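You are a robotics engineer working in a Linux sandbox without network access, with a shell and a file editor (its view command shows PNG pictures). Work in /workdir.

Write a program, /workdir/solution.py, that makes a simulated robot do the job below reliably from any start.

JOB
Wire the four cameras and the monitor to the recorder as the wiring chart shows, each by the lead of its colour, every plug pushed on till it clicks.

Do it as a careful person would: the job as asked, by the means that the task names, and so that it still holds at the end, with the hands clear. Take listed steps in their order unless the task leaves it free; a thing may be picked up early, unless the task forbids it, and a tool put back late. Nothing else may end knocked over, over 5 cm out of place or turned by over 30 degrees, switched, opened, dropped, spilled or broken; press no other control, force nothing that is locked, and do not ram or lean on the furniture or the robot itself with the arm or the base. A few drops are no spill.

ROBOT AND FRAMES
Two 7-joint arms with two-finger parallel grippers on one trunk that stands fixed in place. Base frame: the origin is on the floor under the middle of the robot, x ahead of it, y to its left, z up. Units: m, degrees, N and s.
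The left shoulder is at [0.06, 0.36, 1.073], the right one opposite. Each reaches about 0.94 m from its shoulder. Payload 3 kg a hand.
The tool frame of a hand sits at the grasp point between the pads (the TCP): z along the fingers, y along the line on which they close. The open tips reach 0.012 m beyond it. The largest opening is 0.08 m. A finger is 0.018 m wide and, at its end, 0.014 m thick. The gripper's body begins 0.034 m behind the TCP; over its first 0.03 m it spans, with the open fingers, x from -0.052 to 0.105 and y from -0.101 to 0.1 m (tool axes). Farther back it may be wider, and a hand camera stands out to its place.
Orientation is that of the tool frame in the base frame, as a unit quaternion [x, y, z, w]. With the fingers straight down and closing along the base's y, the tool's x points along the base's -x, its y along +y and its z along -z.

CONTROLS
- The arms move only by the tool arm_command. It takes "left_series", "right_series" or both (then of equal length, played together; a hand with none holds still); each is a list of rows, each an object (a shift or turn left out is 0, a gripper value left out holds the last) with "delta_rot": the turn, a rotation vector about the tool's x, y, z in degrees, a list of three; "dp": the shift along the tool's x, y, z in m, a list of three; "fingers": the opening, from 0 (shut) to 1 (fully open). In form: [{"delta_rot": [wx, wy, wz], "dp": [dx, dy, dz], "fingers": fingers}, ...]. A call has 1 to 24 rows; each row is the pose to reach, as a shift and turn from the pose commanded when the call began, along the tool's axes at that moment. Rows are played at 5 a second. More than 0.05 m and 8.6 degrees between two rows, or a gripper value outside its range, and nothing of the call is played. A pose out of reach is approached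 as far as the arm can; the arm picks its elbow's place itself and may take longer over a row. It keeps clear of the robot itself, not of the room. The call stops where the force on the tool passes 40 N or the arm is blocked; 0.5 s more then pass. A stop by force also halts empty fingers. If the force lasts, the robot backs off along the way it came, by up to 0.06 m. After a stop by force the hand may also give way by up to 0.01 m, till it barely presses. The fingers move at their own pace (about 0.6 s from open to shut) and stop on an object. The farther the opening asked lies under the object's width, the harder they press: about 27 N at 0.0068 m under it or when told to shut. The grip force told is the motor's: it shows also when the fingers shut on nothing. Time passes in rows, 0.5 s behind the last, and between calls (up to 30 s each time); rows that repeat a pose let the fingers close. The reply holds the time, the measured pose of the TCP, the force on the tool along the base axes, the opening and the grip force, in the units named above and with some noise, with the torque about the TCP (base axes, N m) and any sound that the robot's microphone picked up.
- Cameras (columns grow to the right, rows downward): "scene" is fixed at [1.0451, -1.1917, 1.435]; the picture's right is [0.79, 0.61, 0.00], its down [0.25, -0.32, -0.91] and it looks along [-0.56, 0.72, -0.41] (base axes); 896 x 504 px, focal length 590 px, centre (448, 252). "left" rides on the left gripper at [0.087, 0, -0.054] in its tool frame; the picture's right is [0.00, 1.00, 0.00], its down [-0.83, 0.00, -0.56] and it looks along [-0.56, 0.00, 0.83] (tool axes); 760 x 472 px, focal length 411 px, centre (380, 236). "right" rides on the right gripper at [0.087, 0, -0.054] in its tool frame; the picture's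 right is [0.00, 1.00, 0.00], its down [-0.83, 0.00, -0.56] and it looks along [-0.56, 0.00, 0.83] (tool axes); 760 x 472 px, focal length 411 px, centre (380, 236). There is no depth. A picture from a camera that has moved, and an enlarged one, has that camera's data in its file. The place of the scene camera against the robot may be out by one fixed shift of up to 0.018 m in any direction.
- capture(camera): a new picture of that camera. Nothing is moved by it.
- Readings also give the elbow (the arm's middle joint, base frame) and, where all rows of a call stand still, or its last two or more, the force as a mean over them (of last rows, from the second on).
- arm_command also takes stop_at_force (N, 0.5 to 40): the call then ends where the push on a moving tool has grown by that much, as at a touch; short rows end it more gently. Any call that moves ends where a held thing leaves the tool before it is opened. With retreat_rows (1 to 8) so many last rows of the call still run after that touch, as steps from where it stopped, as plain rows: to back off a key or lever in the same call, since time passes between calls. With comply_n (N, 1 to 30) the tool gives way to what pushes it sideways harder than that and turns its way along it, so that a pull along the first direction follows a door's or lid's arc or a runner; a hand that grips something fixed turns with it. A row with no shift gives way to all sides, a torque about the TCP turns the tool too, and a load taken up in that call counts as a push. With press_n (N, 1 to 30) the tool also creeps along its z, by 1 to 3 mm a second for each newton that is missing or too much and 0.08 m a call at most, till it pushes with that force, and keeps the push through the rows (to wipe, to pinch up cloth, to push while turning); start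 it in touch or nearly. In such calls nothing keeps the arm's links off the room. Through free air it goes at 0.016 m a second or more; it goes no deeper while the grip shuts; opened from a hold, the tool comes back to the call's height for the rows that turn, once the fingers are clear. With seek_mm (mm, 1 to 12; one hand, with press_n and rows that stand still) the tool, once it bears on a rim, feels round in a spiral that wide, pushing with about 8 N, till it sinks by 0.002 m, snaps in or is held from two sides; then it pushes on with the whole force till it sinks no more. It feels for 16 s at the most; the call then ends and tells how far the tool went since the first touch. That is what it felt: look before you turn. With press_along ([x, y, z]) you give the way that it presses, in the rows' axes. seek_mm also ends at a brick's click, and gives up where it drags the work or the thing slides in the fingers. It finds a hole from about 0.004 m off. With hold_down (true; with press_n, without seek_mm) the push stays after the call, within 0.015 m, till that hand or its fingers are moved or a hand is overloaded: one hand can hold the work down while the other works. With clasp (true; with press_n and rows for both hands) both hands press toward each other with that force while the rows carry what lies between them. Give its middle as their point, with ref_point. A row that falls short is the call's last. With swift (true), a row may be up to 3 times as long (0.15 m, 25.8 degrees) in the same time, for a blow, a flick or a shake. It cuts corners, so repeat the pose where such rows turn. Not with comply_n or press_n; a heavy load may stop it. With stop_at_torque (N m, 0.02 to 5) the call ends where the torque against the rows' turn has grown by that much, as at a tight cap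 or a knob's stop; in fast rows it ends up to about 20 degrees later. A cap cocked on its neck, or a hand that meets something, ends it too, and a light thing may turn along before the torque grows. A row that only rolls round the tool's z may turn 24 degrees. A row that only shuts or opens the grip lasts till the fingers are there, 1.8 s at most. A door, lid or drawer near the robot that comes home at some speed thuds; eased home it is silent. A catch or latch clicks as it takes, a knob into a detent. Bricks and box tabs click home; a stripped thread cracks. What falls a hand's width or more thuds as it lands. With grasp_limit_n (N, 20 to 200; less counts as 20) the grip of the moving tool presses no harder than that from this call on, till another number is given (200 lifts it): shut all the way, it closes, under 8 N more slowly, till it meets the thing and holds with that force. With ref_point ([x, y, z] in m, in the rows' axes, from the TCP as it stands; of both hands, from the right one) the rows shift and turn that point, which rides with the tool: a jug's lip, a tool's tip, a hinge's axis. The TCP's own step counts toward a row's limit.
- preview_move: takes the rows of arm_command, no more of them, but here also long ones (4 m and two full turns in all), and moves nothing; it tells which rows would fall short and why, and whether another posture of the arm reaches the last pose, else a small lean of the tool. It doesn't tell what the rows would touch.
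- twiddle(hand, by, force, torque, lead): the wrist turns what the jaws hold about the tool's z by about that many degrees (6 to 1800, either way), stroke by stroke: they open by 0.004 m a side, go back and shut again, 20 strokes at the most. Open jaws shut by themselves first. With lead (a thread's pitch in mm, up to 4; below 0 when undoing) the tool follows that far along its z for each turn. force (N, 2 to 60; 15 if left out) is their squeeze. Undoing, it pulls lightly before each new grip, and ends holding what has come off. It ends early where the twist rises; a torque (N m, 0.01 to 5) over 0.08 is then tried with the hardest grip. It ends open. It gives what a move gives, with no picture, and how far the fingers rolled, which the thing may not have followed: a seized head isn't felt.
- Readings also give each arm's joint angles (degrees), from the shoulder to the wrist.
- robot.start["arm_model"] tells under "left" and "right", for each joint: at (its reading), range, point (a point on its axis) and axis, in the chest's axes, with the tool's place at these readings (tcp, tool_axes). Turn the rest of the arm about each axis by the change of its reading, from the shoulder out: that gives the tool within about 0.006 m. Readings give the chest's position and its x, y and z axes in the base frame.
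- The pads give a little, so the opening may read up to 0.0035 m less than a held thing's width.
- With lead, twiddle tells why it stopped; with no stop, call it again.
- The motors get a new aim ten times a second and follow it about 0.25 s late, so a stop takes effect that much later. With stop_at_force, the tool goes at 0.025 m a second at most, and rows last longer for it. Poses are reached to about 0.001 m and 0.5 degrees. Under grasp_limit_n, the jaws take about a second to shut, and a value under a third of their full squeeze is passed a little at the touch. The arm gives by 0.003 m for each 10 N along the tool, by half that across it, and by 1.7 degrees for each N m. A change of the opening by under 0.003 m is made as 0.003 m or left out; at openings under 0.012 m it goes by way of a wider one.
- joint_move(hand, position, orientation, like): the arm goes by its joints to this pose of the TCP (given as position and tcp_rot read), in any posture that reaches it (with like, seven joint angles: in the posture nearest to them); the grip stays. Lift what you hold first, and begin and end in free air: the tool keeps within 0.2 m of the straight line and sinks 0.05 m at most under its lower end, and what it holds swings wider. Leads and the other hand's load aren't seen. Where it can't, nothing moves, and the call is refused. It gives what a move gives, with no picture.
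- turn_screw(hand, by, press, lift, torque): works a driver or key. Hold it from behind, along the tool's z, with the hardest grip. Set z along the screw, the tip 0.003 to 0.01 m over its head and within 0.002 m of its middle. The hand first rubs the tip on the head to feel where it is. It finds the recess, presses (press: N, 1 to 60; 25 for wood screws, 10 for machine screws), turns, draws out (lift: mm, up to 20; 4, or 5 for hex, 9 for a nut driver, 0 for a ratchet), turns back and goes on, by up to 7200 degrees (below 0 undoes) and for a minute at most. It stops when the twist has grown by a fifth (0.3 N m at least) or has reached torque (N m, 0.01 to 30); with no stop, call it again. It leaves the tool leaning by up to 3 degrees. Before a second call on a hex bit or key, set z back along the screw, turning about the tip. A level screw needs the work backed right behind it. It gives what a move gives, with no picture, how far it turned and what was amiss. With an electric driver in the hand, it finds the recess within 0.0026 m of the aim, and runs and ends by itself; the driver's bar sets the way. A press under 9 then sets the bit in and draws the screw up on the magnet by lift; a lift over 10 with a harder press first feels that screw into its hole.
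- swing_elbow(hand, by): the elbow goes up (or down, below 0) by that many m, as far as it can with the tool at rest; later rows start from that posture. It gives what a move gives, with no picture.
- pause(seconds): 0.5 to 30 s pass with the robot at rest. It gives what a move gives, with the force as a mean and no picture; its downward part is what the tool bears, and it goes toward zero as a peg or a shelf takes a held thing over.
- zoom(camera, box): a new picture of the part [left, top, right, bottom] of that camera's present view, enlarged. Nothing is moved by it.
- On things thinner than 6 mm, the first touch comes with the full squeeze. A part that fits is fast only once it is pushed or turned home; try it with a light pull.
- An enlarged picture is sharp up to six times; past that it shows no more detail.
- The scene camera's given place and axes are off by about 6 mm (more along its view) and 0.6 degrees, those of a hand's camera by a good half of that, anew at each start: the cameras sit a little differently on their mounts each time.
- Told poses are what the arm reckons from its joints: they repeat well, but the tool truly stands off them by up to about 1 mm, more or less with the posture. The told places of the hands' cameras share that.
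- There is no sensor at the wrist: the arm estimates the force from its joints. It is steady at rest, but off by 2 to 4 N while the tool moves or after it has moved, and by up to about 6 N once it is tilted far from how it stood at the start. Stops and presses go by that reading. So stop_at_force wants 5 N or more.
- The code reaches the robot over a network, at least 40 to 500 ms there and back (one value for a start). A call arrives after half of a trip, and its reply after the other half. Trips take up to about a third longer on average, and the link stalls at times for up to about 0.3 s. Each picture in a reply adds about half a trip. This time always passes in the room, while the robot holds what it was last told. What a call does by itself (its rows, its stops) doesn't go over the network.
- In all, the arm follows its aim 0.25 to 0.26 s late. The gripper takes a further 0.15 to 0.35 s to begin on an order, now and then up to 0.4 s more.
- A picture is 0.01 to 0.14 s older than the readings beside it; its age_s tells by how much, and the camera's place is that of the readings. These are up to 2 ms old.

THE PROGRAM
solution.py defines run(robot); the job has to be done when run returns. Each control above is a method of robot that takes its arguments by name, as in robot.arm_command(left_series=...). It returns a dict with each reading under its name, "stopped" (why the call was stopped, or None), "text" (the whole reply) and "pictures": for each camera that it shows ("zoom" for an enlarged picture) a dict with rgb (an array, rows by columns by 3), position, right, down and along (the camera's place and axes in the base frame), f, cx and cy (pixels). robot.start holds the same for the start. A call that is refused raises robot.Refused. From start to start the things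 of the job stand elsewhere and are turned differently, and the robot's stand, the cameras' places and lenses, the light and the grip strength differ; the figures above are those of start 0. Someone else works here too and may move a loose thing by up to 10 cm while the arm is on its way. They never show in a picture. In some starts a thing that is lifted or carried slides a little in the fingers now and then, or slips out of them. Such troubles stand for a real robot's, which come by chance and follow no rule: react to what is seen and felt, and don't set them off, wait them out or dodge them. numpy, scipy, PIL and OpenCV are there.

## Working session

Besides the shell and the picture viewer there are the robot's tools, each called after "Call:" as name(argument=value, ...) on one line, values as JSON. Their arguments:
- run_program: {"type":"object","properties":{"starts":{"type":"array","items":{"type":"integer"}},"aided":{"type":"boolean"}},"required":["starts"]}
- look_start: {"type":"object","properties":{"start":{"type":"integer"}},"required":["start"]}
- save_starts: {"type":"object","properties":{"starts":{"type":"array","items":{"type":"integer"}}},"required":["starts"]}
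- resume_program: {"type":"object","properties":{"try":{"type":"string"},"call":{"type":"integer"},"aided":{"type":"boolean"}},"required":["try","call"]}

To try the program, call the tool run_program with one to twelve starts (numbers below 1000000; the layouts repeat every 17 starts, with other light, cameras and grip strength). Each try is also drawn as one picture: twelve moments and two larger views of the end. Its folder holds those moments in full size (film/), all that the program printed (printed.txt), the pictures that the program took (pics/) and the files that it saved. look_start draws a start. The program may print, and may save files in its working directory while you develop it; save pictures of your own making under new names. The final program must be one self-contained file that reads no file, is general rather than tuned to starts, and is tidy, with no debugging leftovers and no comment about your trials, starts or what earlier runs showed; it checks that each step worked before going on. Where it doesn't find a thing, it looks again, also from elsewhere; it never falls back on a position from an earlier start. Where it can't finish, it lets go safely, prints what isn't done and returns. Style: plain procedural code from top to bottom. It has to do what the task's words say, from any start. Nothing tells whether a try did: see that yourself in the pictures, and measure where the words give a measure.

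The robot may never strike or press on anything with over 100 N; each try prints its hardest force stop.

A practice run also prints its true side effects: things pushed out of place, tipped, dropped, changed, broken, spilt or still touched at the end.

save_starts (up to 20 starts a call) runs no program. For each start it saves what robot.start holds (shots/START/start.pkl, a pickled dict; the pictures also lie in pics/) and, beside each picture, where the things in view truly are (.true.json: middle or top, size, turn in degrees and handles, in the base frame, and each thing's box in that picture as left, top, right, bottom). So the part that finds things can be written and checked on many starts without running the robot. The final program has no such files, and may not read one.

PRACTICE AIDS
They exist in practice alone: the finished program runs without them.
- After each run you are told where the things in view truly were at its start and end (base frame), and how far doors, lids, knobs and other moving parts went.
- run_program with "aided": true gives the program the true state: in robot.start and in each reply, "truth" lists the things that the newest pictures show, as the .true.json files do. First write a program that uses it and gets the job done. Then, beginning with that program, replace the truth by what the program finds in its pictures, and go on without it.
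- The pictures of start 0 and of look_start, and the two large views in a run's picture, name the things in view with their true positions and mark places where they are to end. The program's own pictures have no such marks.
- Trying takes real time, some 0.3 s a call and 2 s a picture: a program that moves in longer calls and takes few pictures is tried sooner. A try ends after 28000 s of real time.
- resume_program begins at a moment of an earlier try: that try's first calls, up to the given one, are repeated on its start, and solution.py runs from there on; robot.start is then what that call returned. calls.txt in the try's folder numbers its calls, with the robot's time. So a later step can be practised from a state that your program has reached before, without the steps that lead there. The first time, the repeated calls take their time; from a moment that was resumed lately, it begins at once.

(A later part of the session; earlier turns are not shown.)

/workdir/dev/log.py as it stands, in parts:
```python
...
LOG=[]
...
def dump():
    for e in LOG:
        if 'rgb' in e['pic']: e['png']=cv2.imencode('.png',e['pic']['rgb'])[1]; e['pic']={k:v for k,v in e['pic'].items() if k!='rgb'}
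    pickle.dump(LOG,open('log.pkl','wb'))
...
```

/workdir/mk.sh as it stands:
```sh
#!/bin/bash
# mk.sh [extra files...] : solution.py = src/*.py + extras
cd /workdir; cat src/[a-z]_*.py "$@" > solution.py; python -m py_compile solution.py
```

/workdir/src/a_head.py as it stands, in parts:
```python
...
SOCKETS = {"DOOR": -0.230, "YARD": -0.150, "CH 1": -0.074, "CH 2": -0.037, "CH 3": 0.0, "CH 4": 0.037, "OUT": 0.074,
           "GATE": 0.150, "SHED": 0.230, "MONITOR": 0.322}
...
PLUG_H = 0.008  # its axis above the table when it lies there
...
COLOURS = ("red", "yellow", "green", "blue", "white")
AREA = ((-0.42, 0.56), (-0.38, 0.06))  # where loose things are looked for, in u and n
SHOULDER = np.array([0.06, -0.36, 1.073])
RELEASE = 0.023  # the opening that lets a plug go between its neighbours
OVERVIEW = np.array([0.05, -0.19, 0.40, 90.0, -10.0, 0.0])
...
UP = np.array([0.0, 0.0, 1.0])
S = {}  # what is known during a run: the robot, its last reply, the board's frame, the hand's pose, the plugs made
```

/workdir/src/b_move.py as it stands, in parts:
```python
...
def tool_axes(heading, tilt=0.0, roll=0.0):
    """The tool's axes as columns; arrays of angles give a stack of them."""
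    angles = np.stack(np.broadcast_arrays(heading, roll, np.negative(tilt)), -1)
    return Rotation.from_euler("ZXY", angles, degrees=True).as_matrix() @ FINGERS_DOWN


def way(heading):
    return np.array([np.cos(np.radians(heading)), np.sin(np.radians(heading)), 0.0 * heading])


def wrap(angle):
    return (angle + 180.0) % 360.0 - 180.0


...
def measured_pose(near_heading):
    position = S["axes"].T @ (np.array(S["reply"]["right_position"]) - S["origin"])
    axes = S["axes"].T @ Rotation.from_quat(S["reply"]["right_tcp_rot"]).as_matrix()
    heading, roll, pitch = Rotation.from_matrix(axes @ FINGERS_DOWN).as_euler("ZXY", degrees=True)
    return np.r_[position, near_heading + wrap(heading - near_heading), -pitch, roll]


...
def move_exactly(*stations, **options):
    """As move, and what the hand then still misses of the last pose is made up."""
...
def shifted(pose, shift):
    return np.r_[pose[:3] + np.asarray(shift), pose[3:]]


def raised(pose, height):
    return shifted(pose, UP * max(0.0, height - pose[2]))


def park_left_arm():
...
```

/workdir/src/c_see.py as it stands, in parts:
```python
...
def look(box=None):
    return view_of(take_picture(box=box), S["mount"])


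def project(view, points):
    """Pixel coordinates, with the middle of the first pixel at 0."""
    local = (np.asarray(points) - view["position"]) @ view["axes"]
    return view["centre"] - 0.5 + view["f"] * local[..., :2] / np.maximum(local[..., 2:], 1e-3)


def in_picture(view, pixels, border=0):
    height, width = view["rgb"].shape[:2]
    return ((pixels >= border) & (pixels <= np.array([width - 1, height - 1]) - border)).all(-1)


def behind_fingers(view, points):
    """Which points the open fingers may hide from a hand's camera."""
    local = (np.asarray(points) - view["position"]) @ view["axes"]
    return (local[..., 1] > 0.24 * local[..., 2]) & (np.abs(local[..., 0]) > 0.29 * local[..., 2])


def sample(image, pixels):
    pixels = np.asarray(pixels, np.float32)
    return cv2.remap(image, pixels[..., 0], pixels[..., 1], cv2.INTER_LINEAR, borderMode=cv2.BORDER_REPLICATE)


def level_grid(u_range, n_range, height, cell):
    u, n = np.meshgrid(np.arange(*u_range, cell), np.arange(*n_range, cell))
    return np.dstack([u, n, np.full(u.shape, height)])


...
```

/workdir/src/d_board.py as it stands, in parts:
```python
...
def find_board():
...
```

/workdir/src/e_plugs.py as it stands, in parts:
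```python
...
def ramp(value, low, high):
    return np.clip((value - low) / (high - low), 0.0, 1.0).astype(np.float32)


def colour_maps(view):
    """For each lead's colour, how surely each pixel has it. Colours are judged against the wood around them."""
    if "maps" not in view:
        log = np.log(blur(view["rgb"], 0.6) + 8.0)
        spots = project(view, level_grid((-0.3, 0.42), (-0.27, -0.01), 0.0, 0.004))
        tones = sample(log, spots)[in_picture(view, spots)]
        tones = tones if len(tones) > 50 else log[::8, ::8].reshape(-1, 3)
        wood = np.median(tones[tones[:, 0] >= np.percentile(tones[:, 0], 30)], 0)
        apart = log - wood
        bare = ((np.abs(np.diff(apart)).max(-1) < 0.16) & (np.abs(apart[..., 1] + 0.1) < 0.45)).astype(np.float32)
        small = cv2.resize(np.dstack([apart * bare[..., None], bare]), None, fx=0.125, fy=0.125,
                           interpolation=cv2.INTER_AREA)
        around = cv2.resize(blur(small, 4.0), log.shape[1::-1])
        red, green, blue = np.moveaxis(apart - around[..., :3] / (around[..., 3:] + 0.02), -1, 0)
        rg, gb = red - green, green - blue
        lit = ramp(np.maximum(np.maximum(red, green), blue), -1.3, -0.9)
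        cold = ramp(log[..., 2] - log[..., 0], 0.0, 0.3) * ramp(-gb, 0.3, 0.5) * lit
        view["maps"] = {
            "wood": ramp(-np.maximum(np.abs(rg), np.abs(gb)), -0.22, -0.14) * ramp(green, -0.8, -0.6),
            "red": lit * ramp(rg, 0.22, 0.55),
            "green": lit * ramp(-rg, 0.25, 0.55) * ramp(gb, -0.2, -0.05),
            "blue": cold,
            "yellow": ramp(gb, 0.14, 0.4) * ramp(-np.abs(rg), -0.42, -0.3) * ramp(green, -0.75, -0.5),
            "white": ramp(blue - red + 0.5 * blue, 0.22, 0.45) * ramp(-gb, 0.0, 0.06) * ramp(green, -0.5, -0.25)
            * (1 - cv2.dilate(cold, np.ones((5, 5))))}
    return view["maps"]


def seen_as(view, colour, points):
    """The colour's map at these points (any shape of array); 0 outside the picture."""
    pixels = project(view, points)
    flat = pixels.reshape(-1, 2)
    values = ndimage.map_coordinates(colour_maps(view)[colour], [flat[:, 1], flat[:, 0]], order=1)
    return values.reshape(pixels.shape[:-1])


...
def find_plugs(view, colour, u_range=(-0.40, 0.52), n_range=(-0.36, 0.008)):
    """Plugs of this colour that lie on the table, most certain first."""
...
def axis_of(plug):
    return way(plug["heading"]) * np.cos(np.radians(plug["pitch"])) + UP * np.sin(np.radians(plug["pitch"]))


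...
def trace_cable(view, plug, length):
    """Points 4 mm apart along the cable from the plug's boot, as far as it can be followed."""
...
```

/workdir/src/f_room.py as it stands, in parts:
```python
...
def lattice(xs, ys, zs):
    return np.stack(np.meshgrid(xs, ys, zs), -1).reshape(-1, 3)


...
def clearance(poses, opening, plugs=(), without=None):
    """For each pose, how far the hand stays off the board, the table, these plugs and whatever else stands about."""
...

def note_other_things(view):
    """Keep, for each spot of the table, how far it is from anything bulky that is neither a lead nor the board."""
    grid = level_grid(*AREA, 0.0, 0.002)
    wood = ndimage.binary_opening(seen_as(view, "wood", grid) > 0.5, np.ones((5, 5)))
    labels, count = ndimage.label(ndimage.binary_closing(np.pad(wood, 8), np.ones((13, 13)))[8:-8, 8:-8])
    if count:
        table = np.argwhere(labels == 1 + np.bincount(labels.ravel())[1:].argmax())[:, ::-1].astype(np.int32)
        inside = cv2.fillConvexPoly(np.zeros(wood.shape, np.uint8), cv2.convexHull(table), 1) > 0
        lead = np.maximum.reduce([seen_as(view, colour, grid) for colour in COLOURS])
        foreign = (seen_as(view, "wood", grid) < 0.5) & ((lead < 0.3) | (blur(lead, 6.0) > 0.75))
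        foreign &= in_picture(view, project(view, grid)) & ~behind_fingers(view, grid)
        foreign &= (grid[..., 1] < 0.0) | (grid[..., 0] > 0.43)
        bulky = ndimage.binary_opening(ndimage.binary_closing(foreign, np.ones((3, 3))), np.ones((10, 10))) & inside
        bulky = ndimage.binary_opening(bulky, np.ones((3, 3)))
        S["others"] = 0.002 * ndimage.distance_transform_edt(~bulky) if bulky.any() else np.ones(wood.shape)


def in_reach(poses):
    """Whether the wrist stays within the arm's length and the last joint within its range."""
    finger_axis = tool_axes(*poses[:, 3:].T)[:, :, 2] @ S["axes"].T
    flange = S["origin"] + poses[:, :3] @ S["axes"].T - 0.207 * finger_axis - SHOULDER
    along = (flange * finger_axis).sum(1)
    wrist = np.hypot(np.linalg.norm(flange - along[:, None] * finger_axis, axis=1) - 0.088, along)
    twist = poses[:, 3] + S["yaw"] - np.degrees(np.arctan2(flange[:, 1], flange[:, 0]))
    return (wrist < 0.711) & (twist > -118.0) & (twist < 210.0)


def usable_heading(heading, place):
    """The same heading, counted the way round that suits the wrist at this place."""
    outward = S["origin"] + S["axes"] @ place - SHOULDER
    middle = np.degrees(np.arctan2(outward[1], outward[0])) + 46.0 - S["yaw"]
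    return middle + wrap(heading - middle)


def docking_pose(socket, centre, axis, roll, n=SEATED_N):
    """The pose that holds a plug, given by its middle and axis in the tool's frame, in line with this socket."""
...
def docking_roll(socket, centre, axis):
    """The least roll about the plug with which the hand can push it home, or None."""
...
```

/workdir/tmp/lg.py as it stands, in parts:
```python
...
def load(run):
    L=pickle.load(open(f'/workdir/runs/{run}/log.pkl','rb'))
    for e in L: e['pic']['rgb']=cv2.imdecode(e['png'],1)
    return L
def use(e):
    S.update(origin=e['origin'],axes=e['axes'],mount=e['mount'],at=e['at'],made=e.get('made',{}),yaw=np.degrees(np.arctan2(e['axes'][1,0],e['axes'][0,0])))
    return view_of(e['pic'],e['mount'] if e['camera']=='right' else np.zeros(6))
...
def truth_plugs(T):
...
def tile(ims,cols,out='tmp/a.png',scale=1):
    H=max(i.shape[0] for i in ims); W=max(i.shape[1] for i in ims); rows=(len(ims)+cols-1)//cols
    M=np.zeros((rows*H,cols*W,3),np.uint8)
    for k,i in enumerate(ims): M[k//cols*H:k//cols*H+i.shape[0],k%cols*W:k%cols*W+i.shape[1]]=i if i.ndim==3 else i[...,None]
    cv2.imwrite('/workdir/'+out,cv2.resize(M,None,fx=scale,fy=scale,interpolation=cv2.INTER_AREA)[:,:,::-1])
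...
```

View /workdir/tmp/a.png

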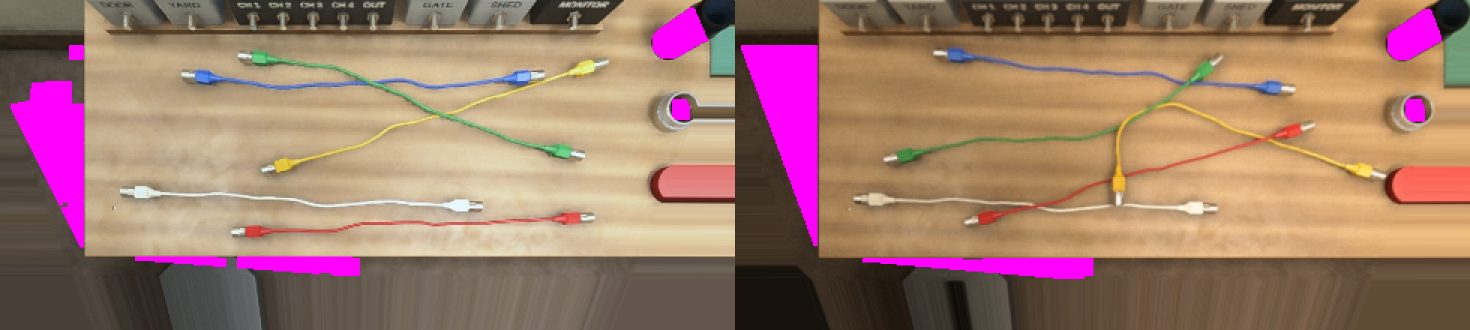

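```bash
cd /workdir; python - <<'E'
s=open('src/f_room.py').read()
a=s.index('def note_other_things'); b=s.index('def in_reach')
s=s[:a]+'''def note_other_things(view):
    """Keep, for each spot of the table, how far it is from anything bulky that is neither a lead nor the board."""
    grid = level_grid(*AREA, 0.0, 0.002)
    known = np.maximum.reduce([seen_as(view, name, grid) for name in COLOURS + ("wood",)]) > 0.3
    labels, count = ndimage.label(ndimage.binary_opening(ndimage.binary_closing(known), np.ones((9, 9))))
    if count:
        large = np.isin(labels, 1 + np.flatnonzero(np.bincount(labels.ravel())[1:] > 2500))
        table = cv2.convexHull(np.argwhere(large | (labels == labels.max()) * (not large.any()))[:, ::-1].astype(np.int32))
        inside = cv2.erode(cv2.fillConvexPoly(np.zeros(known.shape, np.uint8), table, 1), np.ones((7, 7))) > 0
        foreign = ~known & inside & in_picture(view, project(view, grid)) & ~behind_fingers(view, grid)
        bulky = ndimage.binary_opening(foreign & ((grid[..., 1] < 0.0) | (grid[..., 0] > 0.42)), np.ones((10, 10)))
        S["others"] = 0.002 * ndimage.distance_transform_edt(~bulky) if bulky.any() else np.ones(known.shape)


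'''+s[b:]
open('src/f_room.py','w').write(s)
s=open('src/e_plugs.py').read()
s=s.replace('ramp(green, -0.8, -0.6),\n            "red"','ramp(green, -0.55, -0.4),\n            "red"')
open('src/e_plugs.py','w').write(s)
E
cat > src/g_work.py <<'E'
# ---------------------------------------------------------------------------------------------------------- taking a plug

def tip_drop(tilt, roll, opening):
    """How far the lowest corner of the fingers lies under the grasp point."""
    tilt, roll = np.radians(tilt), np.radians(roll)
    return (0.012 * np.cos(tilt) + 0.009 * np.abs(np.sin(tilt))) * np.cos(roll) + (opening / 2 + 0.0145) * np.abs(np.sin(roll))


def cable_share(view, points):
    """The part of these spots (last axis but one) that shows the colour of a lead."""
    return np.maximum.reduce([seen_as(view, colour, points) for colour in COLOURS]).mean(-1)


def in_hand(plug, pose):
    """The plug's middle and axis in the tool's frame."""
    axes = tool_axes(*pose[3:])
    return axes.T @ (plug["centre"] - pose[:3]), axes.T @ axis_of(plug)


def plan_grasp(view, plug, socket, others):
    """The best way to take this plug so that it can go on this socket: (cost, pose), or None."""
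    tilts = {}
    for tilt in (6.0, 10.0, 14.0, 18.0, 21.0):
        lean = tool_axes(90.0, tilt).T
        rolls = [docking_roll(socket, lean @ [0.0, 0.004, -0.008], tool_axes(90.0, tilt + slip).T @ way(90.0))
                 for slip in (0.0, -4.0)]
        if rolls[0] is not None:
            tilts[tilt] = 0.03 * abs(tilt - 11.0) + 0.02 * abs(rolls[0]) + (rolls[1] is None)
    if not tilts:
        return None
    shift, turn, tilt, roll = [x.ravel() for x in np.meshgrid([-0.002, -0.006, 0.002], [0.0, -9.0, 9.0, -18.0, 18.0],
                                                              list(tilts), [0.0, -7.0, 7.0])]
    heading = usable_heading(plug["heading"] + turn, plug["centre"])
    middle = plug["centre"] + shift[:, None] * axis_of(plug)
    beside = lattice(np.arange(-0.010, 0.011, 0.002), np.r_[0.011:0.029:0.002, -0.011:-0.029:-0.002], [0.0])
    spots = middle[:, None] + np.einsum("pj,jik->kpi", beside[:, :2], np.array([way(heading), way(heading + 90.0)]))
    cables = cable_share(view, spots - 0.004 * UP)
    tips = plug["centre"][2] - np.where(cables > 0.015, 0.0036, 0.0065)
    height = tips + tip_drop(tilt, roll, OPENING)
    poses = np.c_[middle[:, :2], height, heading, tilt, roll]
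    finger_axis = tool_axes(heading, tilt, roll)[:, :, 2]
    poses[:, :2] -= finger_axis[:, :2] * ((middle[:, 2] - height) / finger_axis[:, 2])[:, None]
    room = clearance(poses, OPENING, others)
    cost = (np.array([tilts[t] for t in tilt]) + 80.0 * np.abs(shift + 0.002) + 0.06 * np.abs(turn) + 0.08 * np.abs(roll)
            + 1.0 * (cables > 0.015) + 4.0 * cables + 200.0 * np.maximum(0.007 - room, 0.0)
            + 3.0 * ((cables > 0.015) & (roll != 0)))
    cost[(room < 0.003) | ~in_reach(poses) | ~in_reach(poses + [0, 0, 0.06, 0, 0, 0])] = np.inf
    return (cost.min(), poses[cost.argmin()]) if np.isfinite(cost.min()) else None


def travel(goal, **options):
    """Go to this pose by way of a height that clears the leads and the board."""
    return move(raised(S["at"], 0.12), raised(goal, 0.12), goal, **options)


def look_down_on(place, heading):
    """A close picture of this place from nearly straight above, or None."""
    for tilt, slant in ((-10.0, 12.0), (0.0, 18.0), (10.0, 27.0), (20.0, 36.0)):
        camera = place + 0.2 * (UP - np.tan(np.radians(slant)) * way(heading))
        pose = np.r_[camera - tool_axes(heading, tilt) @ CAMERA, heading, tilt, 0.0]
        pose = raised(pose, 0.125)
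        if in_reach(pose[None])[0]:
            return look() if travel(pose, opening=OPENING, wait=1) else None
    return None


def plugs_around(view, place, reach=0.13):
    ranges = (place[0] - reach, place[0] + reach), (min(place[1], 0.0) - reach, min(place[1] + reach, 0.008))
    return [plug for colour in COLOURS for plug in find_plugs(view, colour, *ranges)[:free_ends(colour)]]


def free_ends(colour):
    return 2 - list(S["made"].values()).count(colour)


def look_closely(plug, heading):
    """Go over the plug and find it afresh. Gives the picture, the plug and the plugs around it, or None."""
    view = look_down_on(plug["centre"], usable_heading(heading, plug["centre"]))
    if view is None:
        return None
    around = [fit_plug([view], other, (0.003, 0.003, 1e-6, 8.0, 1e-3)) for other in plugs_around(view, plug["centre"])]
    around = [other for other in around if other["match"] > 0.3]
    same = [other for other in around if other["colour"] == plug["colour"]
            and np.linalg.norm(other["centre"] - plug["centre"]) < 0.04]
    if not same:
        return None
    plug = max(same, key=lambda other: other["score"])
    return view, plug, [other for other in around if other is not plug]


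def lower_onto(pose):
    """Bring the fingers down to this pose, gently at the end. True if they got there or nearly."""
    if not move_exactly(shifted(pose, 0.016 * UP), step=0.02):
        return False
    move(pose, step=0.004, stop_at_force=7.0)
    return S["at"][2] - pose[2] < 0.004


def holds_plug():
    return 0.0125 < S["reply"]["right_gripper_width"] < 0.0185


def grasp(plug, socket, heading):
    """Take the plug by its body and lift it. Gives its middle and axis in the tool's frame, or None."""
    seen = look_closely(plug, heading)
    plan = seen and plan_grasp(seen[0], seen[1], socket, seen[2])
    if not plan:
        return None
    view, plug, others = seen
    hover = shifted(plan[1], 0.05 * UP)
    if not move(raised(hover, S["at"][2] - 0.03), hover, wait=1):
        return None
    found = fit_plug([view, look()], plug, (0.003, 0.003, 0.003, 5.0, 4.0))
    if found["match"] < plug["match"] - 0.25:
        return None
    found["centre"][2] = max(PLUG_H, found["centre"][2] + 0.001)
    plug = dict(found, pitch=0.0 if abs(found["pitch"]) < 5.0 else found["pitch"])
    plan = plan_grasp(view, plug, socket, others)
    if not plan or not lower_onto(plan[1]):
        return None
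    move(S["at"], opening=0.0)
    centre, axis = in_hand(dict(plug, heading=S["at"][3]), S["at"])
    if holds_plug():
        move(shifted(S["at"], 0.05 * UP), step=0.02)
    if not holds_plug():
        move(S["at"], opening=OPENING)
        return None
    return centre * [1, 0, 1], axis * [1, 0, 1] / np.hypot(axis[0], axis[2])


def plan_rake(view, plug, others):
    """Where to set the shut fingers behind the plug's cable, and where to draw them: (cost, first pose, last pose)."""
    cable = trace_cable(view, plug, 0.11)
    near_board = plug["centre"][1] > -0.11
    best = None
    for index in range(4, len(cable) - 3, 2):
        run = cable[index + 3] - cable[index - 3]
        for heading in np.arange(60.0, 121.0, 15.0) if near_board else np.arange(0.0, 360.0, 20.0):
            ahead, left = way(heading), way(heading + 90.0)
            skew = abs(run @ ahead) / np.linalg.norm(run)
            if skew > 0.75:
                continue
            under = cable[np.abs((cable - cable[index]) @ left) < 0.016]
            under = under[np.linalg.norm(under - cable[index], axis=1) < 0.03]
            heel = cable[index] + ahead * (((under - cable[index]) @ ahead).max() + 0.0055)
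            length = np.clip((heel[1] + 0.125) / ahead[1], 0.05, 0.15) if near_board else 0.05
            tilt = np.array([12.0, 18.0, 24.0])
            first = np.c_[np.tile(heel[:2], (3, 1)), 0.001 + tip_drop(tilt, 0.0, 0.0),
                          np.full(3, usable_heading(heading, heel)), tilt, np.zeros(3)]
            first[:, :3] += (0.009 * np.cos(np.radians(tilt)) - 0.012 * np.sin(np.radians(tilt)))[:, None] * ahead
            last = first - np.r_[length * ahead, 0, 0, 0]
            above = first - np.c_[0.03 * tool_axes(*first[:, 3:].T)[:, :, 2], np.zeros((3, 3))]
            room = np.minimum.reduce([clearance(first, 0.0, others + [plug]), clearance(above, 0.0),
                                      clearance((first + last) / 2, 0.0), clearance(last, 0.0)])
            swept = lattice(np.arange(-length, 0.018, 0.003), np.arange(-0.015, 0.016, 0.003), [0.0])
            spots = heel + swept[:, :1] * ahead + swept[:, 1:2] * left
            strangers = np.maximum.reduce([seen_as(view, colour, spots) for colour in COLOURS if colour != plug["colour"]])
            cost = (25.0 * abs(0.004 * index - 0.028) + 1.5 * skew + 8.0 * strangers.mean() + 0.02 * tilt
                    + 6.0 * cable_share(view, spots[swept[:, 0] > 0.0]) + 200.0 * np.maximum(0.005 - room, 0.0)
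                    + 0.02 * abs(wrap(heading - 90.0)) * near_board + 40.0 * np.maximum(-0.22 - last[:, 1], 0.0))
            cost[(room < 0.001) | ~in_reach(first) | ~in_reach(last)] = np.inf
            if np.isfinite(cost.min()) and (best is None or cost.min() < best[0]):
                best = cost.min(), first[cost.argmin()], last[cost.argmin()]
    return best


def rake(plug, heading):
    """Hook the cable behind the plug with the fingertips and draw it out to where there is room."""
    seen = look_closely(plug, heading)
    plan = seen and plan_rake(*seen)
    if not plan:
        return False
    _, first, last = plan
    finger_axis = tool_axes(*first[3:])[:, 2]
    above = shifted(first, -0.07 * finger_axis)
    if not move(raised(above, 0.12), above, opening=0.0) or not move_exactly(shifted(first, -0.016 * finger_axis), step=0.02):
        return False
    move(first, step=0.004, stop_at_force=7.0)
    if S["reply"]["stopped"]:
        move(shifted(S["at"], 0.0005 * UP))
    move(np.r_[last[:2], S["at"][2:]], step=0.012)
    move(shifted(S["at"], 0.012 * way(first[3]) + 0.006 * UP), shifted(S["at"], 0.012 * way(first[3]) + 0.06 * UP), step=0.02)
    return True


# ---------------------------------------------------------------------------------------------------------- pushing it on

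def see_held_plug(colour, centre, axis):
    """Look how the plug sits between the fingers now. Gives its middle and axis in the tool's frame, or None."""
    view = look()
    pose = measured_pose(S["at"][3])
    axes = tool_axes(*pose[3:])
    forward = axes @ axis
    plug = {"colour": colour, "centre": pose[:3] + axes @ centre, "pitch": np.degrees(np.arcsin(forward[2])),
            "heading": np.degrees(np.arctan2(forward[1], forward[0]))}
    plug = fit_plug([view], plug, (0.004, 0.001, 0.003, 2.0, 8.0))
    return in_hand(plug, pose) if plug["match"] > 0.4 else None


def push_on(colour, socket, centre, axis):
    """Carry the held plug to the socket and push it on. True once it has clicked home."""
    roll = docking_roll(socket, centre, axis)
    if roll is None:
        return False
    before = docking_pose(socket, centre, axis, roll, -0.065)
    out = np.r_[S["at"][0], min(S["at"][1], -0.07), max(S["at"][2], 0.075), S["at"][3:]]
    if not move(out, shifted(before, [0.0, -0.02, 0.075 - before[2]]), before, step=0.03, wait=1):
        return False
    for rise in (0.0, 0.0025, -0.0025):
        seen = holds_plug() and see_held_plug(colour, centre, axis)
        roll = docking_roll(socket, *seen) if seen else None
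        if roll is None:
            return False
        centre, axis = seen
        if not move_exactly(shifted(docking_pose(socket, centre, axis, roll, -0.032), rise * UP), step=0.012):
            return False
        inward = tool_axes(*S["at"][3:]).T @ way(90.0)
        move(S["at"], wait=2, press_n=22.0, seek_mm=4.0, press_along=inward.tolist())
        if "snap" in S["reply"]["text"]:
            S["made"][socket] = colour
            move(S["at"], opening=RELEASE)
            move(shifted(S["at"], -0.045 * tool_axes(*S["at"][3:])[:, 2]), step=0.02)
            return True
        move(shifted(S["at"], -0.02 * way(90.0)), step=0.005)
        move(docking_pose(socket, centre, axis, roll, -0.065), step=0.015, wait=1)
    return False


def put_down(view, centre, axis, others):
    """Lay the held plug on a clear spot nearby and let go."""
    if holds_plug():
        spots = lattice(S["at"][0] + np.arange(-0.08, 0.09, 0.02), np.arange(-0.18, -0.09, 0.02), [0.0])
        tilt = np.clip(np.degrees(np.arctan2(axis[2], -axis[0])), 0.0, 21.0)
        height = max(PLUG_H + 0.001 - (tool_axes(90.0, tilt) @ centre)[2], 0.002 + tip_drop(tilt, 0.0, OPENING))
        poses = np.c_[spots[:, :2], np.tile([height, 90.0, tilt, 0.0], (len(spots), 1))]
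        around = lattice(np.arange(-0.03, 0.031, 0.003), np.arange(-0.03, 0.031, 0.003), [0.003])
        cost = (10.0 * cable_share(view, spots[:, None] + around) + 3.0 * np.linalg.norm(spots[:, :2] - S["at"][:2], axis=1)
                + 10.0 * (clearance(poses, OPENING, others) < 0.004) + 10.0 * ~in_reach(poses))
        pose = poses[cost.argmin()]
        move(raised(S["at"], 0.07), raised(pose, 0.07), shifted(pose, 0.015 * UP), step=0.025)
        move(pose, step=0.004, stop_at_force=7.0)
    move(S["at"], opening=OPENING)
    move(shifted(S["at"], 0.04 * UP), step=0.02)


E
cat > src/z_run.py <<'E'
# ---------------------------------------------------------------------------------------------------------- the job

def survey():
    """Look over the table. Gives the picture and the loose plugs, each with the picture that shows it."""
    plugs = []
    for shift in ([0, 0, 0, 0, 0, 0], [0.2, -0.04, -0.14, 0, 5, 0], [-0.18, -0.04, -0.14, 0, 5, 0]):
        if not any(shift):
            move(raised(S["at"], 0.12))
        move(OVERVIEW + shift, opening=0.08, wait=1)
        view = look()
        if not any(shift):
            whole = view
            note_other_things(view)
        for colour in COLOURS:
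            for plug in find_plugs(view, colour)[:free_ends(colour)]:
                plug = dict(fit_plug([view], plug, (0.003, 0.003, 1e-6, 8.0, 1e-3)), view=view)
                if plug["match"] > 0.45 and all(np.linalg.norm(plug["centre"] - other["centre"]) > 0.012 for other in plugs):
                    plugs.append(plug)
        if all(sum(plug["colour"] == colour for plug in plugs) >= free_ends(colour) for colour in COLOURS):
            break
    return whole, plugs


def choose_step(chart, plugs):
    """What to do next: (cost, plug, socket, heading of the hand), with no socket where the lead has to be raked out."""
    steps = []
    for plug in plugs:
        colour = plug["colour"]
        sockets = sorted((name for name in chart[colour] if name not in S["made"]), key=SOCKETS.get)
        others = [other for other in plugs if other is not plug]
        twin = next((other for other in others if other["colour"] == colour), None)
        if not sockets:
            continue
        if len(sockets) == 1:
            socket, cost = sockets[0], -6.0
        elif twin is None:
            socket, cost = min(sockets, key=lambda name: abs(SOCKETS[name] - plug["centre"][0])), 8.0
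        else:
            socket = sockets[int(plug["centre"][0] > twin["centre"][0])]
            span = np.linalg.norm(twin["centre"][:2] - [SOCKETS[socket], 0.0])
            cost = -30.0 * max(plug["centre"][1], twin["centre"][1]) + 8.0 * max(0.42 - span, 0.0)
        cost += 3.0 * S["failures"].get(socket, 0)
        plan = plan_grasp(plug["view"], plug, socket, others)
        if plan:
            steps.append((cost + plan[0], plug, socket, plan[1][3]))
        if not plan or S["failures"].get(socket, 0) >= 2:
            plan = plan_rake(plug["view"], plug, others)
            if plan:
                steps.append((cost + 3.0 + 0.5 * plan[0] + 2.0 * S["rakes"].get(socket, 0), plug, socket, -1000 + plan[1][3]))
    return min(steps, key=lambda step: step[0], default=None)


def run(robot):
    S.update(robot=robot, reply=robot.start, made={}, failures={}, rakes={})
    park_left_arm()
    if not find_board():
        print("Not done: the recorder and its sockets were not found; nothing is wired.")
        return
    chart = {"yellow": ("DOOR", "CH 2"), "blue": ("YARD", "CH 4"), "red": ("GATE", "CH 1"), "green": ("SHED", "CH 3"),
             "white": ("MONITOR", "OUT")}
    for _ in range(24):
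        view, plugs = survey()
        step = choose_step(chart, plugs)
        if len(S["made"]) == len(SOCKETS) or step is None:
            break
        _, plug, socket, heading = step
        if heading < -500:
            S["rakes"][socket] = S["rakes"].get(socket, 0) + 1
            rake(plug, heading + 1000)
            continue
        held = grasp(plug, socket, heading)
        if held and not push_on(plug["colour"], socket, *held):
            put_down(view, *held, plugs)
        if socket not in S["made"]:
            S["failures"][socket] = S["failures"].get(socket, 0) + 1
    print("made", S["made"])
E
python - <<'E'
s=open('src/a_head.py').read()
s=s.replace('RELEASE =','CAMERA = np.array([0.087, 0.0, -0.054])  # in the tool\'s frame\nOPENING = 0.027  # the opening that takes a plug from the table\nRELEASE =')
open('src/a_head.py','w').write(s)
E
cat > dev/trace.py <<'E'

import builtins, traceback
_out=open('dbg.txt','w')
def dbg(*a):
    builtins.print(*a,file=_out,flush=True)
def f3(x): return '['+' '.join('%.4f'%v if abs(v)<1 and i<3 else '%.1f'%v for i,v in enumerate(np.ravel(x)))+']'
def fp(p): return f"{p['colour']}{f3(p['centre'])} hd{p['heading']:.0f} p{p['pitch']:.0f} s{p.get('score',0):.2f} m{p.get('match',0):.2f}"
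_print=print
def print(*a):
    dbg(*a)
    if a and str(a[0]).startswith(('made','Not','All')): _print(*a)
_move=move
def move(*st,**kw):
    ok=_move(*st,**kw); r=S['reply']
    ex=[l for l in r['text'].split('\n') if not l.startswith(('left_','right_','chest','time','left joints','right joints'))]
    if not ok or ex or 'stop_at_force' in kw or kw.get('opening')==0:
        dbg(f"    mv t={r['time']} ok={ok} goal{f3(st[-1])} meas{f3(measured_pose(S['at'][3]))} F={r['right_contact_force']} w={r['right_gripper_width']}",' | '.join(ex)[:260], '' if ok else r['right_joint angles'])
    return ok
def traced(name,show):
    f=globals()[name]
    def g(*a,**k):
        t=time.process_time(); r=f(*a,**k); s=show(r,*a)
        if s: dbg(f"{name} t={S['reply']['time']:.0f} cpu={time.process_time()-t:.1f} pic{len(LOG)-1}:",s)
        return r
    globals()[name]=g
def near_truth(colour):
    T=[x for x in truth_plugs() if x[0]==colour]
    if not T: return ''
    c,p,a,t=min(T,key=lambda x:np.linalg.norm(x[1]-S['at'][:3])); pose=measured_pose(S['at'][3])
    return f" truth inhand {f3(tool_axes(*pose[3:]).T@(p-pose[:3]))} tilt {t} (hand tilt {pose[4]:.1f})"
def ih(r): return 'None' if not r else f"{f3(r[0])} tilt {np.degrees(np.arctan2(r[1][2],-r[1][0])):.1f} yaw {np.degrees(np.arcsin(r[1][1])):.1f}"
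traced('survey',lambda r:'\n      '+'; '.join(f"{p['colour'][0]}({p['centre'][0]:.3f},{p['centre'][1]:.3f},{p['heading']:.0f}|{p['match']:.1f})" for p in r[1]))
traced('choose_step',lambda r,*a: 'None' if r is None else f"=========== {r[0]:.1f} {fp(r[1])} {r[2:]}")
traced('look_closely',lambda r,*a: 'None' if r is None else fp(r[1]))
traced('grasp',lambda r,*a: ih(r))
traced('rake',lambda r,*a: str(r))
traced('see_held_plug',lambda r,c,*a: ih(r)+f" m{S['lastfit']['match']:.2f}"+near_truth(c))
traced('push_on',lambda r,*a: str(r))
traced('put_down',lambda r,*a: 'done')
_fit=fit_plug
def fit_plug(v,p,s):
    r=_fit(v,p,s); S['lastfit']=r
    if len(v)>1: dbg('    fit2',fp(r))
    LOG[-1].setdefault('fits',[]).append(({k:x for k,x in p.items() if k!='view'},{k:x for k,x in r.items() if k!='view'},s))
    return r
_run=run
def run(robot):
    try: _run(robot)
    except Exception: dbg(traceback.format_exc()); _print(traceback.format_exc()[-600:])
    dump()
E
cat > tmp/t12.py <<'E'
exec(open('tmp/lg.py').read())
import time
chart = {"yellow": ("DOOR", "CH 2"), "blue": ("YARD", "CH 4"), "red": ("GATE", "CH 1"), "green": ("SHED", "CH 3"), "white": ("MONITOR", "OUT")}
ims=[]
np.set_printoptions(precision=3,suppress=True)
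for run in ('006_start21','006_start20'):
    e=load(run)[9]; v=use(e); note_other_things(v); g=level_grid(*AREA,0,0.002); S.update(failures={},rakes={})
    print('others',np.round(g[S['others']==0].min(0),2),np.round(g[S['others']==0].max(0),2))
    P=[dict(fit_plug([v],p,(0.003, 0.003, 1e-6, 8.0, 1e-3)),view=v) for c in COLOURS for p in find_plugs(v,c)[:2]]
    for p in P:
        sk=sorted(chart[p['colour']],key=SOCKETS.get)[int(p['centre'][0]>0.1)]; o=[x for x in P if x is not p]; t=time.time()
        a=plan_grasp(v,p,sk,o); t1=time.time(); b=plan_rake(v,p,o)
        print(p['colour'],p['centre'][:2],round(p['heading']),sk,a and (round(a[0],1),a[1]),b and (round(b[0],1),b[1],b[2][:2]),round(t1-t,1),round(time.time()-t1,1))
    r=choose_step(chart,P); print(r[0],r[1]['colour'],r[2:])
E
python tmp/t12.py | sed 's/np.float64//g; s/array//g; s/  */ /g'
```

```text
others [-0.4 -0.21 0. ] [0.51 0.03 0. ]
red [-0.082 -0.25 ] 182 CH 1 ((0.0), ([ -0.079, -0.25 , 0.015, 182.331, 10. , 0. ])) ((0.8), ([ -0.03 , -0.263, 0.015, 280. , 12. , 0. ]), ([-0.038, -0.214])) 0.1 0.4
red [ 0.337 -0.233] 3 GATE ((0.0), ([ 0.334, -0.233, 0.015, 2.673, 10. , 0. ])) ((0.7), ([ 0.276, -0.25 , 0.015, 260. , 12. , 0. ]), ([ 0.285, -0.201])) 0.1 0.4
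yellow [-0.045 -0.164] 195 DOOR ((0.1), ([ -0.042, -0.164, 0.015, 194.733, 10. , 0. ])) ((0.5), ([ 0.001, -0.138, 0.015, 100. , 12. , 0. ]), ([ 0.01 , -0.187])) 0.0 0.4
yellow [ 0.353 -0.036] 17 CH 2 None ((1.3), ([ 0.313, -0.035, 0.016, 90. , 24. , 0. ]), ([ 0.313, -0.122])) 0.1 0.2
green [ 0.325 -0.145] 349 SHED ((0.0), ([ 0.322, -0.145, 0.015, -10.696, 10. , 0. ])) ((0.5), ([ 0.278, -0.121, 0.015, 80. , 12. , 0. ]), ([ 0.27, -0.17])) 0.1 0.3
green [-0.074 -0.023] 172 CH 3 None ((1.0), ([-0.016, -0.019, 0.016, 90. , 24. , 0. ]), ([-0.016, -0.122])) 0.1 0.2
blue [-0.147 -0.048] 174 YARD None ((1.4), ([-0.097, -0.042, 0.016, 90. , 24. , 0. ]), ([-0.097, -0.122])) 0.1 0.2
blue [ 0.272 -0.048] 6 CH 4 None ((1.0), ([ 0.222, -0.04 , 0.015, 90. , 12. , 0. ]), ([ 0.222, -0.119])) 0.0 0.2
white [-0.23 -0.199] 177 OUT ((0.0), ([ -0.226, -0.199, 0.015, 176.809, 10. , 0. ])) ((0.5), ([ -0.182, -0.215, 0.015, 260. , 12. , 0. ]), ([-0.173, -0.166])) 0.0 0.3
white [ 0.193 -0.216] -2 MONITOR ((1.9), ([ 0.188, -0.216, 0.019, -1.881, 18. , 0. ])) ((1.0), ([ 0.125, -0.225, 0.015, 260. , 12. , 0. ]), ([ 0.134, -0.176])) 0.0 0.4
1.1468564914985837 yellow ('DOOR', (194.73308986694192))
others [-0.4 -0.31 0. ] [0.51 0.03 0. ]
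red [-0.085 -0.232] 195 CH 1 ((1.4), ([ -0.082, -0.231, 0.018, 194.813, 10. , 0. ])) ((0.7), ([ -0.027, -0.231, 0.015, 280. , 12. , 0. ]), ([-0.035, -0.181])) 0.1 0.5
red [ 0.318 -0.118] 17 GATE ((1.5), ([ 0.314, -0.119, 0.018, 16.583, 10. , 0. ])) ((1.4), ([ 0.229, -0.13 , 0.015, 100. , 12. , 0. ]), ([ 0.237, -0.179])) 0.0 0.4
yellow [ 0.089 -0.189] 270 DOOR ((1.3), ([ 0.089, -0.185, 0.018, 270.218, 10. , 0. ])) ((0.4), ([ 0.077, -0.139, 0.015, 180. , 12. , 0. ]), ([ 0.127, -0.139])) 0.0 0.4
yellow [ 0.41 -0.17] 347 CH 2 ((0.4), ([ 0.403, -0.169, 0.015, -13.212, 10. , 0. ])) ((0.5), ([ 0.361, -0.141, 0.015, 60. , 12. , 0. ]), ([ 0.336, -0.184])) 0.0 0.3
green [ 0.203 -0.038] 39 SHED ((6.3), ([ 0.2 , -0.045, 0.022, 56.926, 21. , 7. ])) ((1.7), ([ 0.144, -0.066, 0.015, 120. , 12. , 0. ]), ([ 0.175, -0.12 ])) 0.0 0.1
green [-0.19 -0.151] 193 CH 3 ((0.0), ([ -0.187, -0.15 , 0.015, 192.721, 10. , 0. ])) ((0.4), ([ -0.144, -0.127, 0.015, 100. , 12. , 0. ]), ([-0.135, -0.176])) 0.0 0.3
blue [ 0.293 -0.062] -4 CH 4 None ((0.9), ([ 0.243, -0.044, 0.015, 90. , 12. , 0. ]), ([ 0.243, -0.119])) 0.0 0.2
blue [-0.125 -0.018] 173 YARD None ((1.5), ([-0.067, -0.015, 0.016, 90. , 24. , 0. ]), ([-0.067, -0.122])) 0.0 0.2
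white [ 0.193 -0.219] -1 MONITOR ((0.2), ([ 0.189, -0.219, 0.015, -1.483, 14. , 0. ])) ((0.5), ([ 0.132, -0.231, 0.015, 260. , 12. , 0. ]), ([ 0.141, -0.181])) 0.0 0.3
white [-0.231 -0.208] 178 OUT ((0.0), ([ -0.228, -0.208, 0.015, 177.556, 10. , 0. ])) ((0.6), ([ -0.184, -0.223, 0.015, 260. , 12. , 0. ]), ([-0.175, -0.174])) 0.0 0.4
2.876913910820035 green ('CH 3', (192.72110695092343))
```

```bash
cd /workdir; python - <<'E'
s=open('src/f_room.py').read()
a=s.index('    known = np.max'); b=s.index('        inside = cv2.erode')
s=s[:a]+'''    known = np.maximum.reduce([seen_as(view, name, grid) for name in COLOURS + ("wood",)]) > 0.3
    red = sample(view["rgb"], project(view, grid))[..., 0]
    bright = known & (red > 0.68 * np.percentile(red[known], 60)) if known.any() else known
    labels, count = ndimage.label(ndimage.binary_opening(ndimage.binary_closing(bright, np.ones((7, 7))), np.ones((9, 9))))
    if count:
        largest = labels == 1 + np.bincount(labels.ravel())[1:].argmax()
        table = cv2.convexHull(np.argwhere(largest)[:, ::-1].astype(np.int32))
'''+s[b:]
open('src/f_room.py','w').write(s)
E
python tmp/t12.py | grep others; ./mk.sh dev/log.py dev/trace.py
```

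```text
others [ 0.45 -0.1   0.  ] [0.5  0.02 0.  ]
others [ 0.45 -0.1   0.  ] [0.5  0.02 0.  ]
```

Call:
run_program(starts=[24,23], aided=true)

```text
start 24: the program ran to its end; ended at 443 s after 260 calls; force stops 0; side effects: none; picture: runs/007_start24/film.png
truly, at the start (base frame, m): yellow patch lead middle [0.672, -0.148, 0.743]; yellow patch plug middle [0.525, 0.002, 0.748], turned 31.0 degrees; yellow patch plug middle [0.818, -0.299, 0.748], turned 32.0 degrees; blue patch lead middle [0.676, 0.037, 0.743]; blue patch plug middle [0.537, 0.194, 0.748], turned 27.0 degrees; blue patch plug middle [0.815, -0.121, 0.748], turned 28.0 degrees; red patch lead middle [0.604, -0.17, 0.743]; red patch plug middle [0.457, -0.02, 0.748], turned 34.0 degrees; red patch plug middle [0.751, -0.32, 0.748], turned 35.0 degrees; green patch lead middle [0.611, -0.021, 0.743]; green patch plug middle [0.482, 0.144, 0.748], turned 30.0 degrees; green patch plug middle [0.74, -0.187, 0.748], turned 30.0 degrees; white patch lead middle [0.558, -0.068, 0.743]; white patch plug middle [0.698, -0.225, 0.748], turned 33.0 degrees
truly, at the end (base frame, m): yellow patch lead middle [0.507, 0.08, 0.76]; yellow patch plug middle [0.51, 0.221, 0.776], turned 145.0 degrees; yellow patch plug middle [0.647, 0.084, 0.776], turned -30.0 degrees; blue patch lead middle [0.476, 0.133, 0.769]; blue patch plug middle [0.567, 0.164, 0.774], turned -44.0 degrees; blue patch plug middle [0.541, 0.042, 0.748], turned -109.0 degrees; red patch lead middle [0.631, -0.038, 0.757]; red patch plug middle [0.621, 0.11, 0.775], turned 149.0 degrees; red patch plug middle [0.779, -0.048, 0.775], turned -29.0 degrees; green patch lead middle [0.678, -0.038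, 0.77]; green patch plug middle [0.673, 0.058, 0.774], turned 16.0 degrees; green patch plug middle [0.832, -0.103, 0.775], turned -51.0 degrees; white patch lead middle [0.583, 0.056, 0.766]; white patch plug middle [0.695, 0.036, 0.749], turned -88.0 degrees; white patch plug middle [0.605, 0.036, 0.752], turned -29.0 degrees
made {'SHED': 'green', 'CH 3': 'green', 'YARD': 'blue', 'CH 4': 'blue', 'CH 1': 'red', 'GATE': 'red', 'DOOR': 'yellow', 'CH 2': 'yellow'}

start 23: the program ran to its end; ended at 708 s after 416 calls; force stops 0; side effects: none; picture: runs/007_start23/film.png
truly, at the start (base frame, m): yellow patch lead middle [0.589, 0.002, 0.743]; yellow patch plug middle [0.441, 0.151, 0.748], turned 31.0 degrees; yellow patch plug middle [0.738, -0.146, 0.748], turned 32.0 degrees; blue patch lead middle [0.585, 0.159, 0.743]; blue patch plug middle [0.432, 0.304, 0.748], turned 32.0 degrees; blue patch plug middle [0.737, 0.015, 0.748], turned 33.0 degrees; red patch lead middle [0.599, -0.096, 0.743]; red patch plug middle [0.456, 0.057, 0.748], turned 31.0 degrees; red patch plug middle [0.742, -0.249, 0.748], turned 11.0 degrees; green patch lead middle [0.509, 0.109, 0.743]; green patch plug middle [0.363, 0.26, 0.748], turned 37.0 degrees; green patch plug middle [0.656, -0.041, 0.748], turned 37.0 degrees; white patch lead middle [0.509, -0.004, 0.744]; white patch plug middle [0.346, 0.128, 0.748], turned 29.0 degrees; white patch plug middle [0.676, -0.131, 0.748], turned 23.0 degrees; red cap middle [0.847, -0.291, 0.747], turned 135.0 degrees
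truly, at the end (base frame, m): yellow patch lead middle [0.472, 0.184, 0.758]; yellow patch plug middle [0.475, 0.327, 0.776], turned -73.0 degrees; yellow patch plug middle [0.612, 0.19, 0.774], turned -20.0 degrees; blue patch lead middle [0.538, 0.126, 0.755]; blue patch plug middle [0.532, 0.27, 0.775], turned -47.0 degrees; blue patch plug middle [0.664, 0.138, 0.771], turned -143.0 degrees; red patch lead middle [0.56, 0.05, 0.752]; red patch plug middle [0.587, 0.213, 0.773], turned -13.0 degrees; red patch plug middle [0.703, -0.032, 0.748], turned -3.0 degrees; green patch lead middle [0.647, 0.015, 0.752]; green patch plug middle [0.799, 0.001, 0.769], turned -125.0 degrees; white patch lead middle [0.625, -0.088, 0.743]; white patch plug middle [0.632, 0.052, 0.748], turned 155.0 degrees; white patch plug middle [0.77, -0.08, 0.748], turned 109.0 degrees; silver filter middle [0.914, -0.224, 0.751], turned 135.0 degrees; zoom lens middle [0.981, -0.157, 0.773], turned -45.0 degrees
made {'SHED': 'green', 'CH 3': 'green', 'CH 4': 'blue', 'YARD': 'blue', 'DOOR': 'yellow', 'CH 2': 'yellow', 'CH 1': 'red', 'GATE': 'red'}
```

```bash
cd /workdir; ls runs | tail -2
```

```text
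007_start23
007_start24
```

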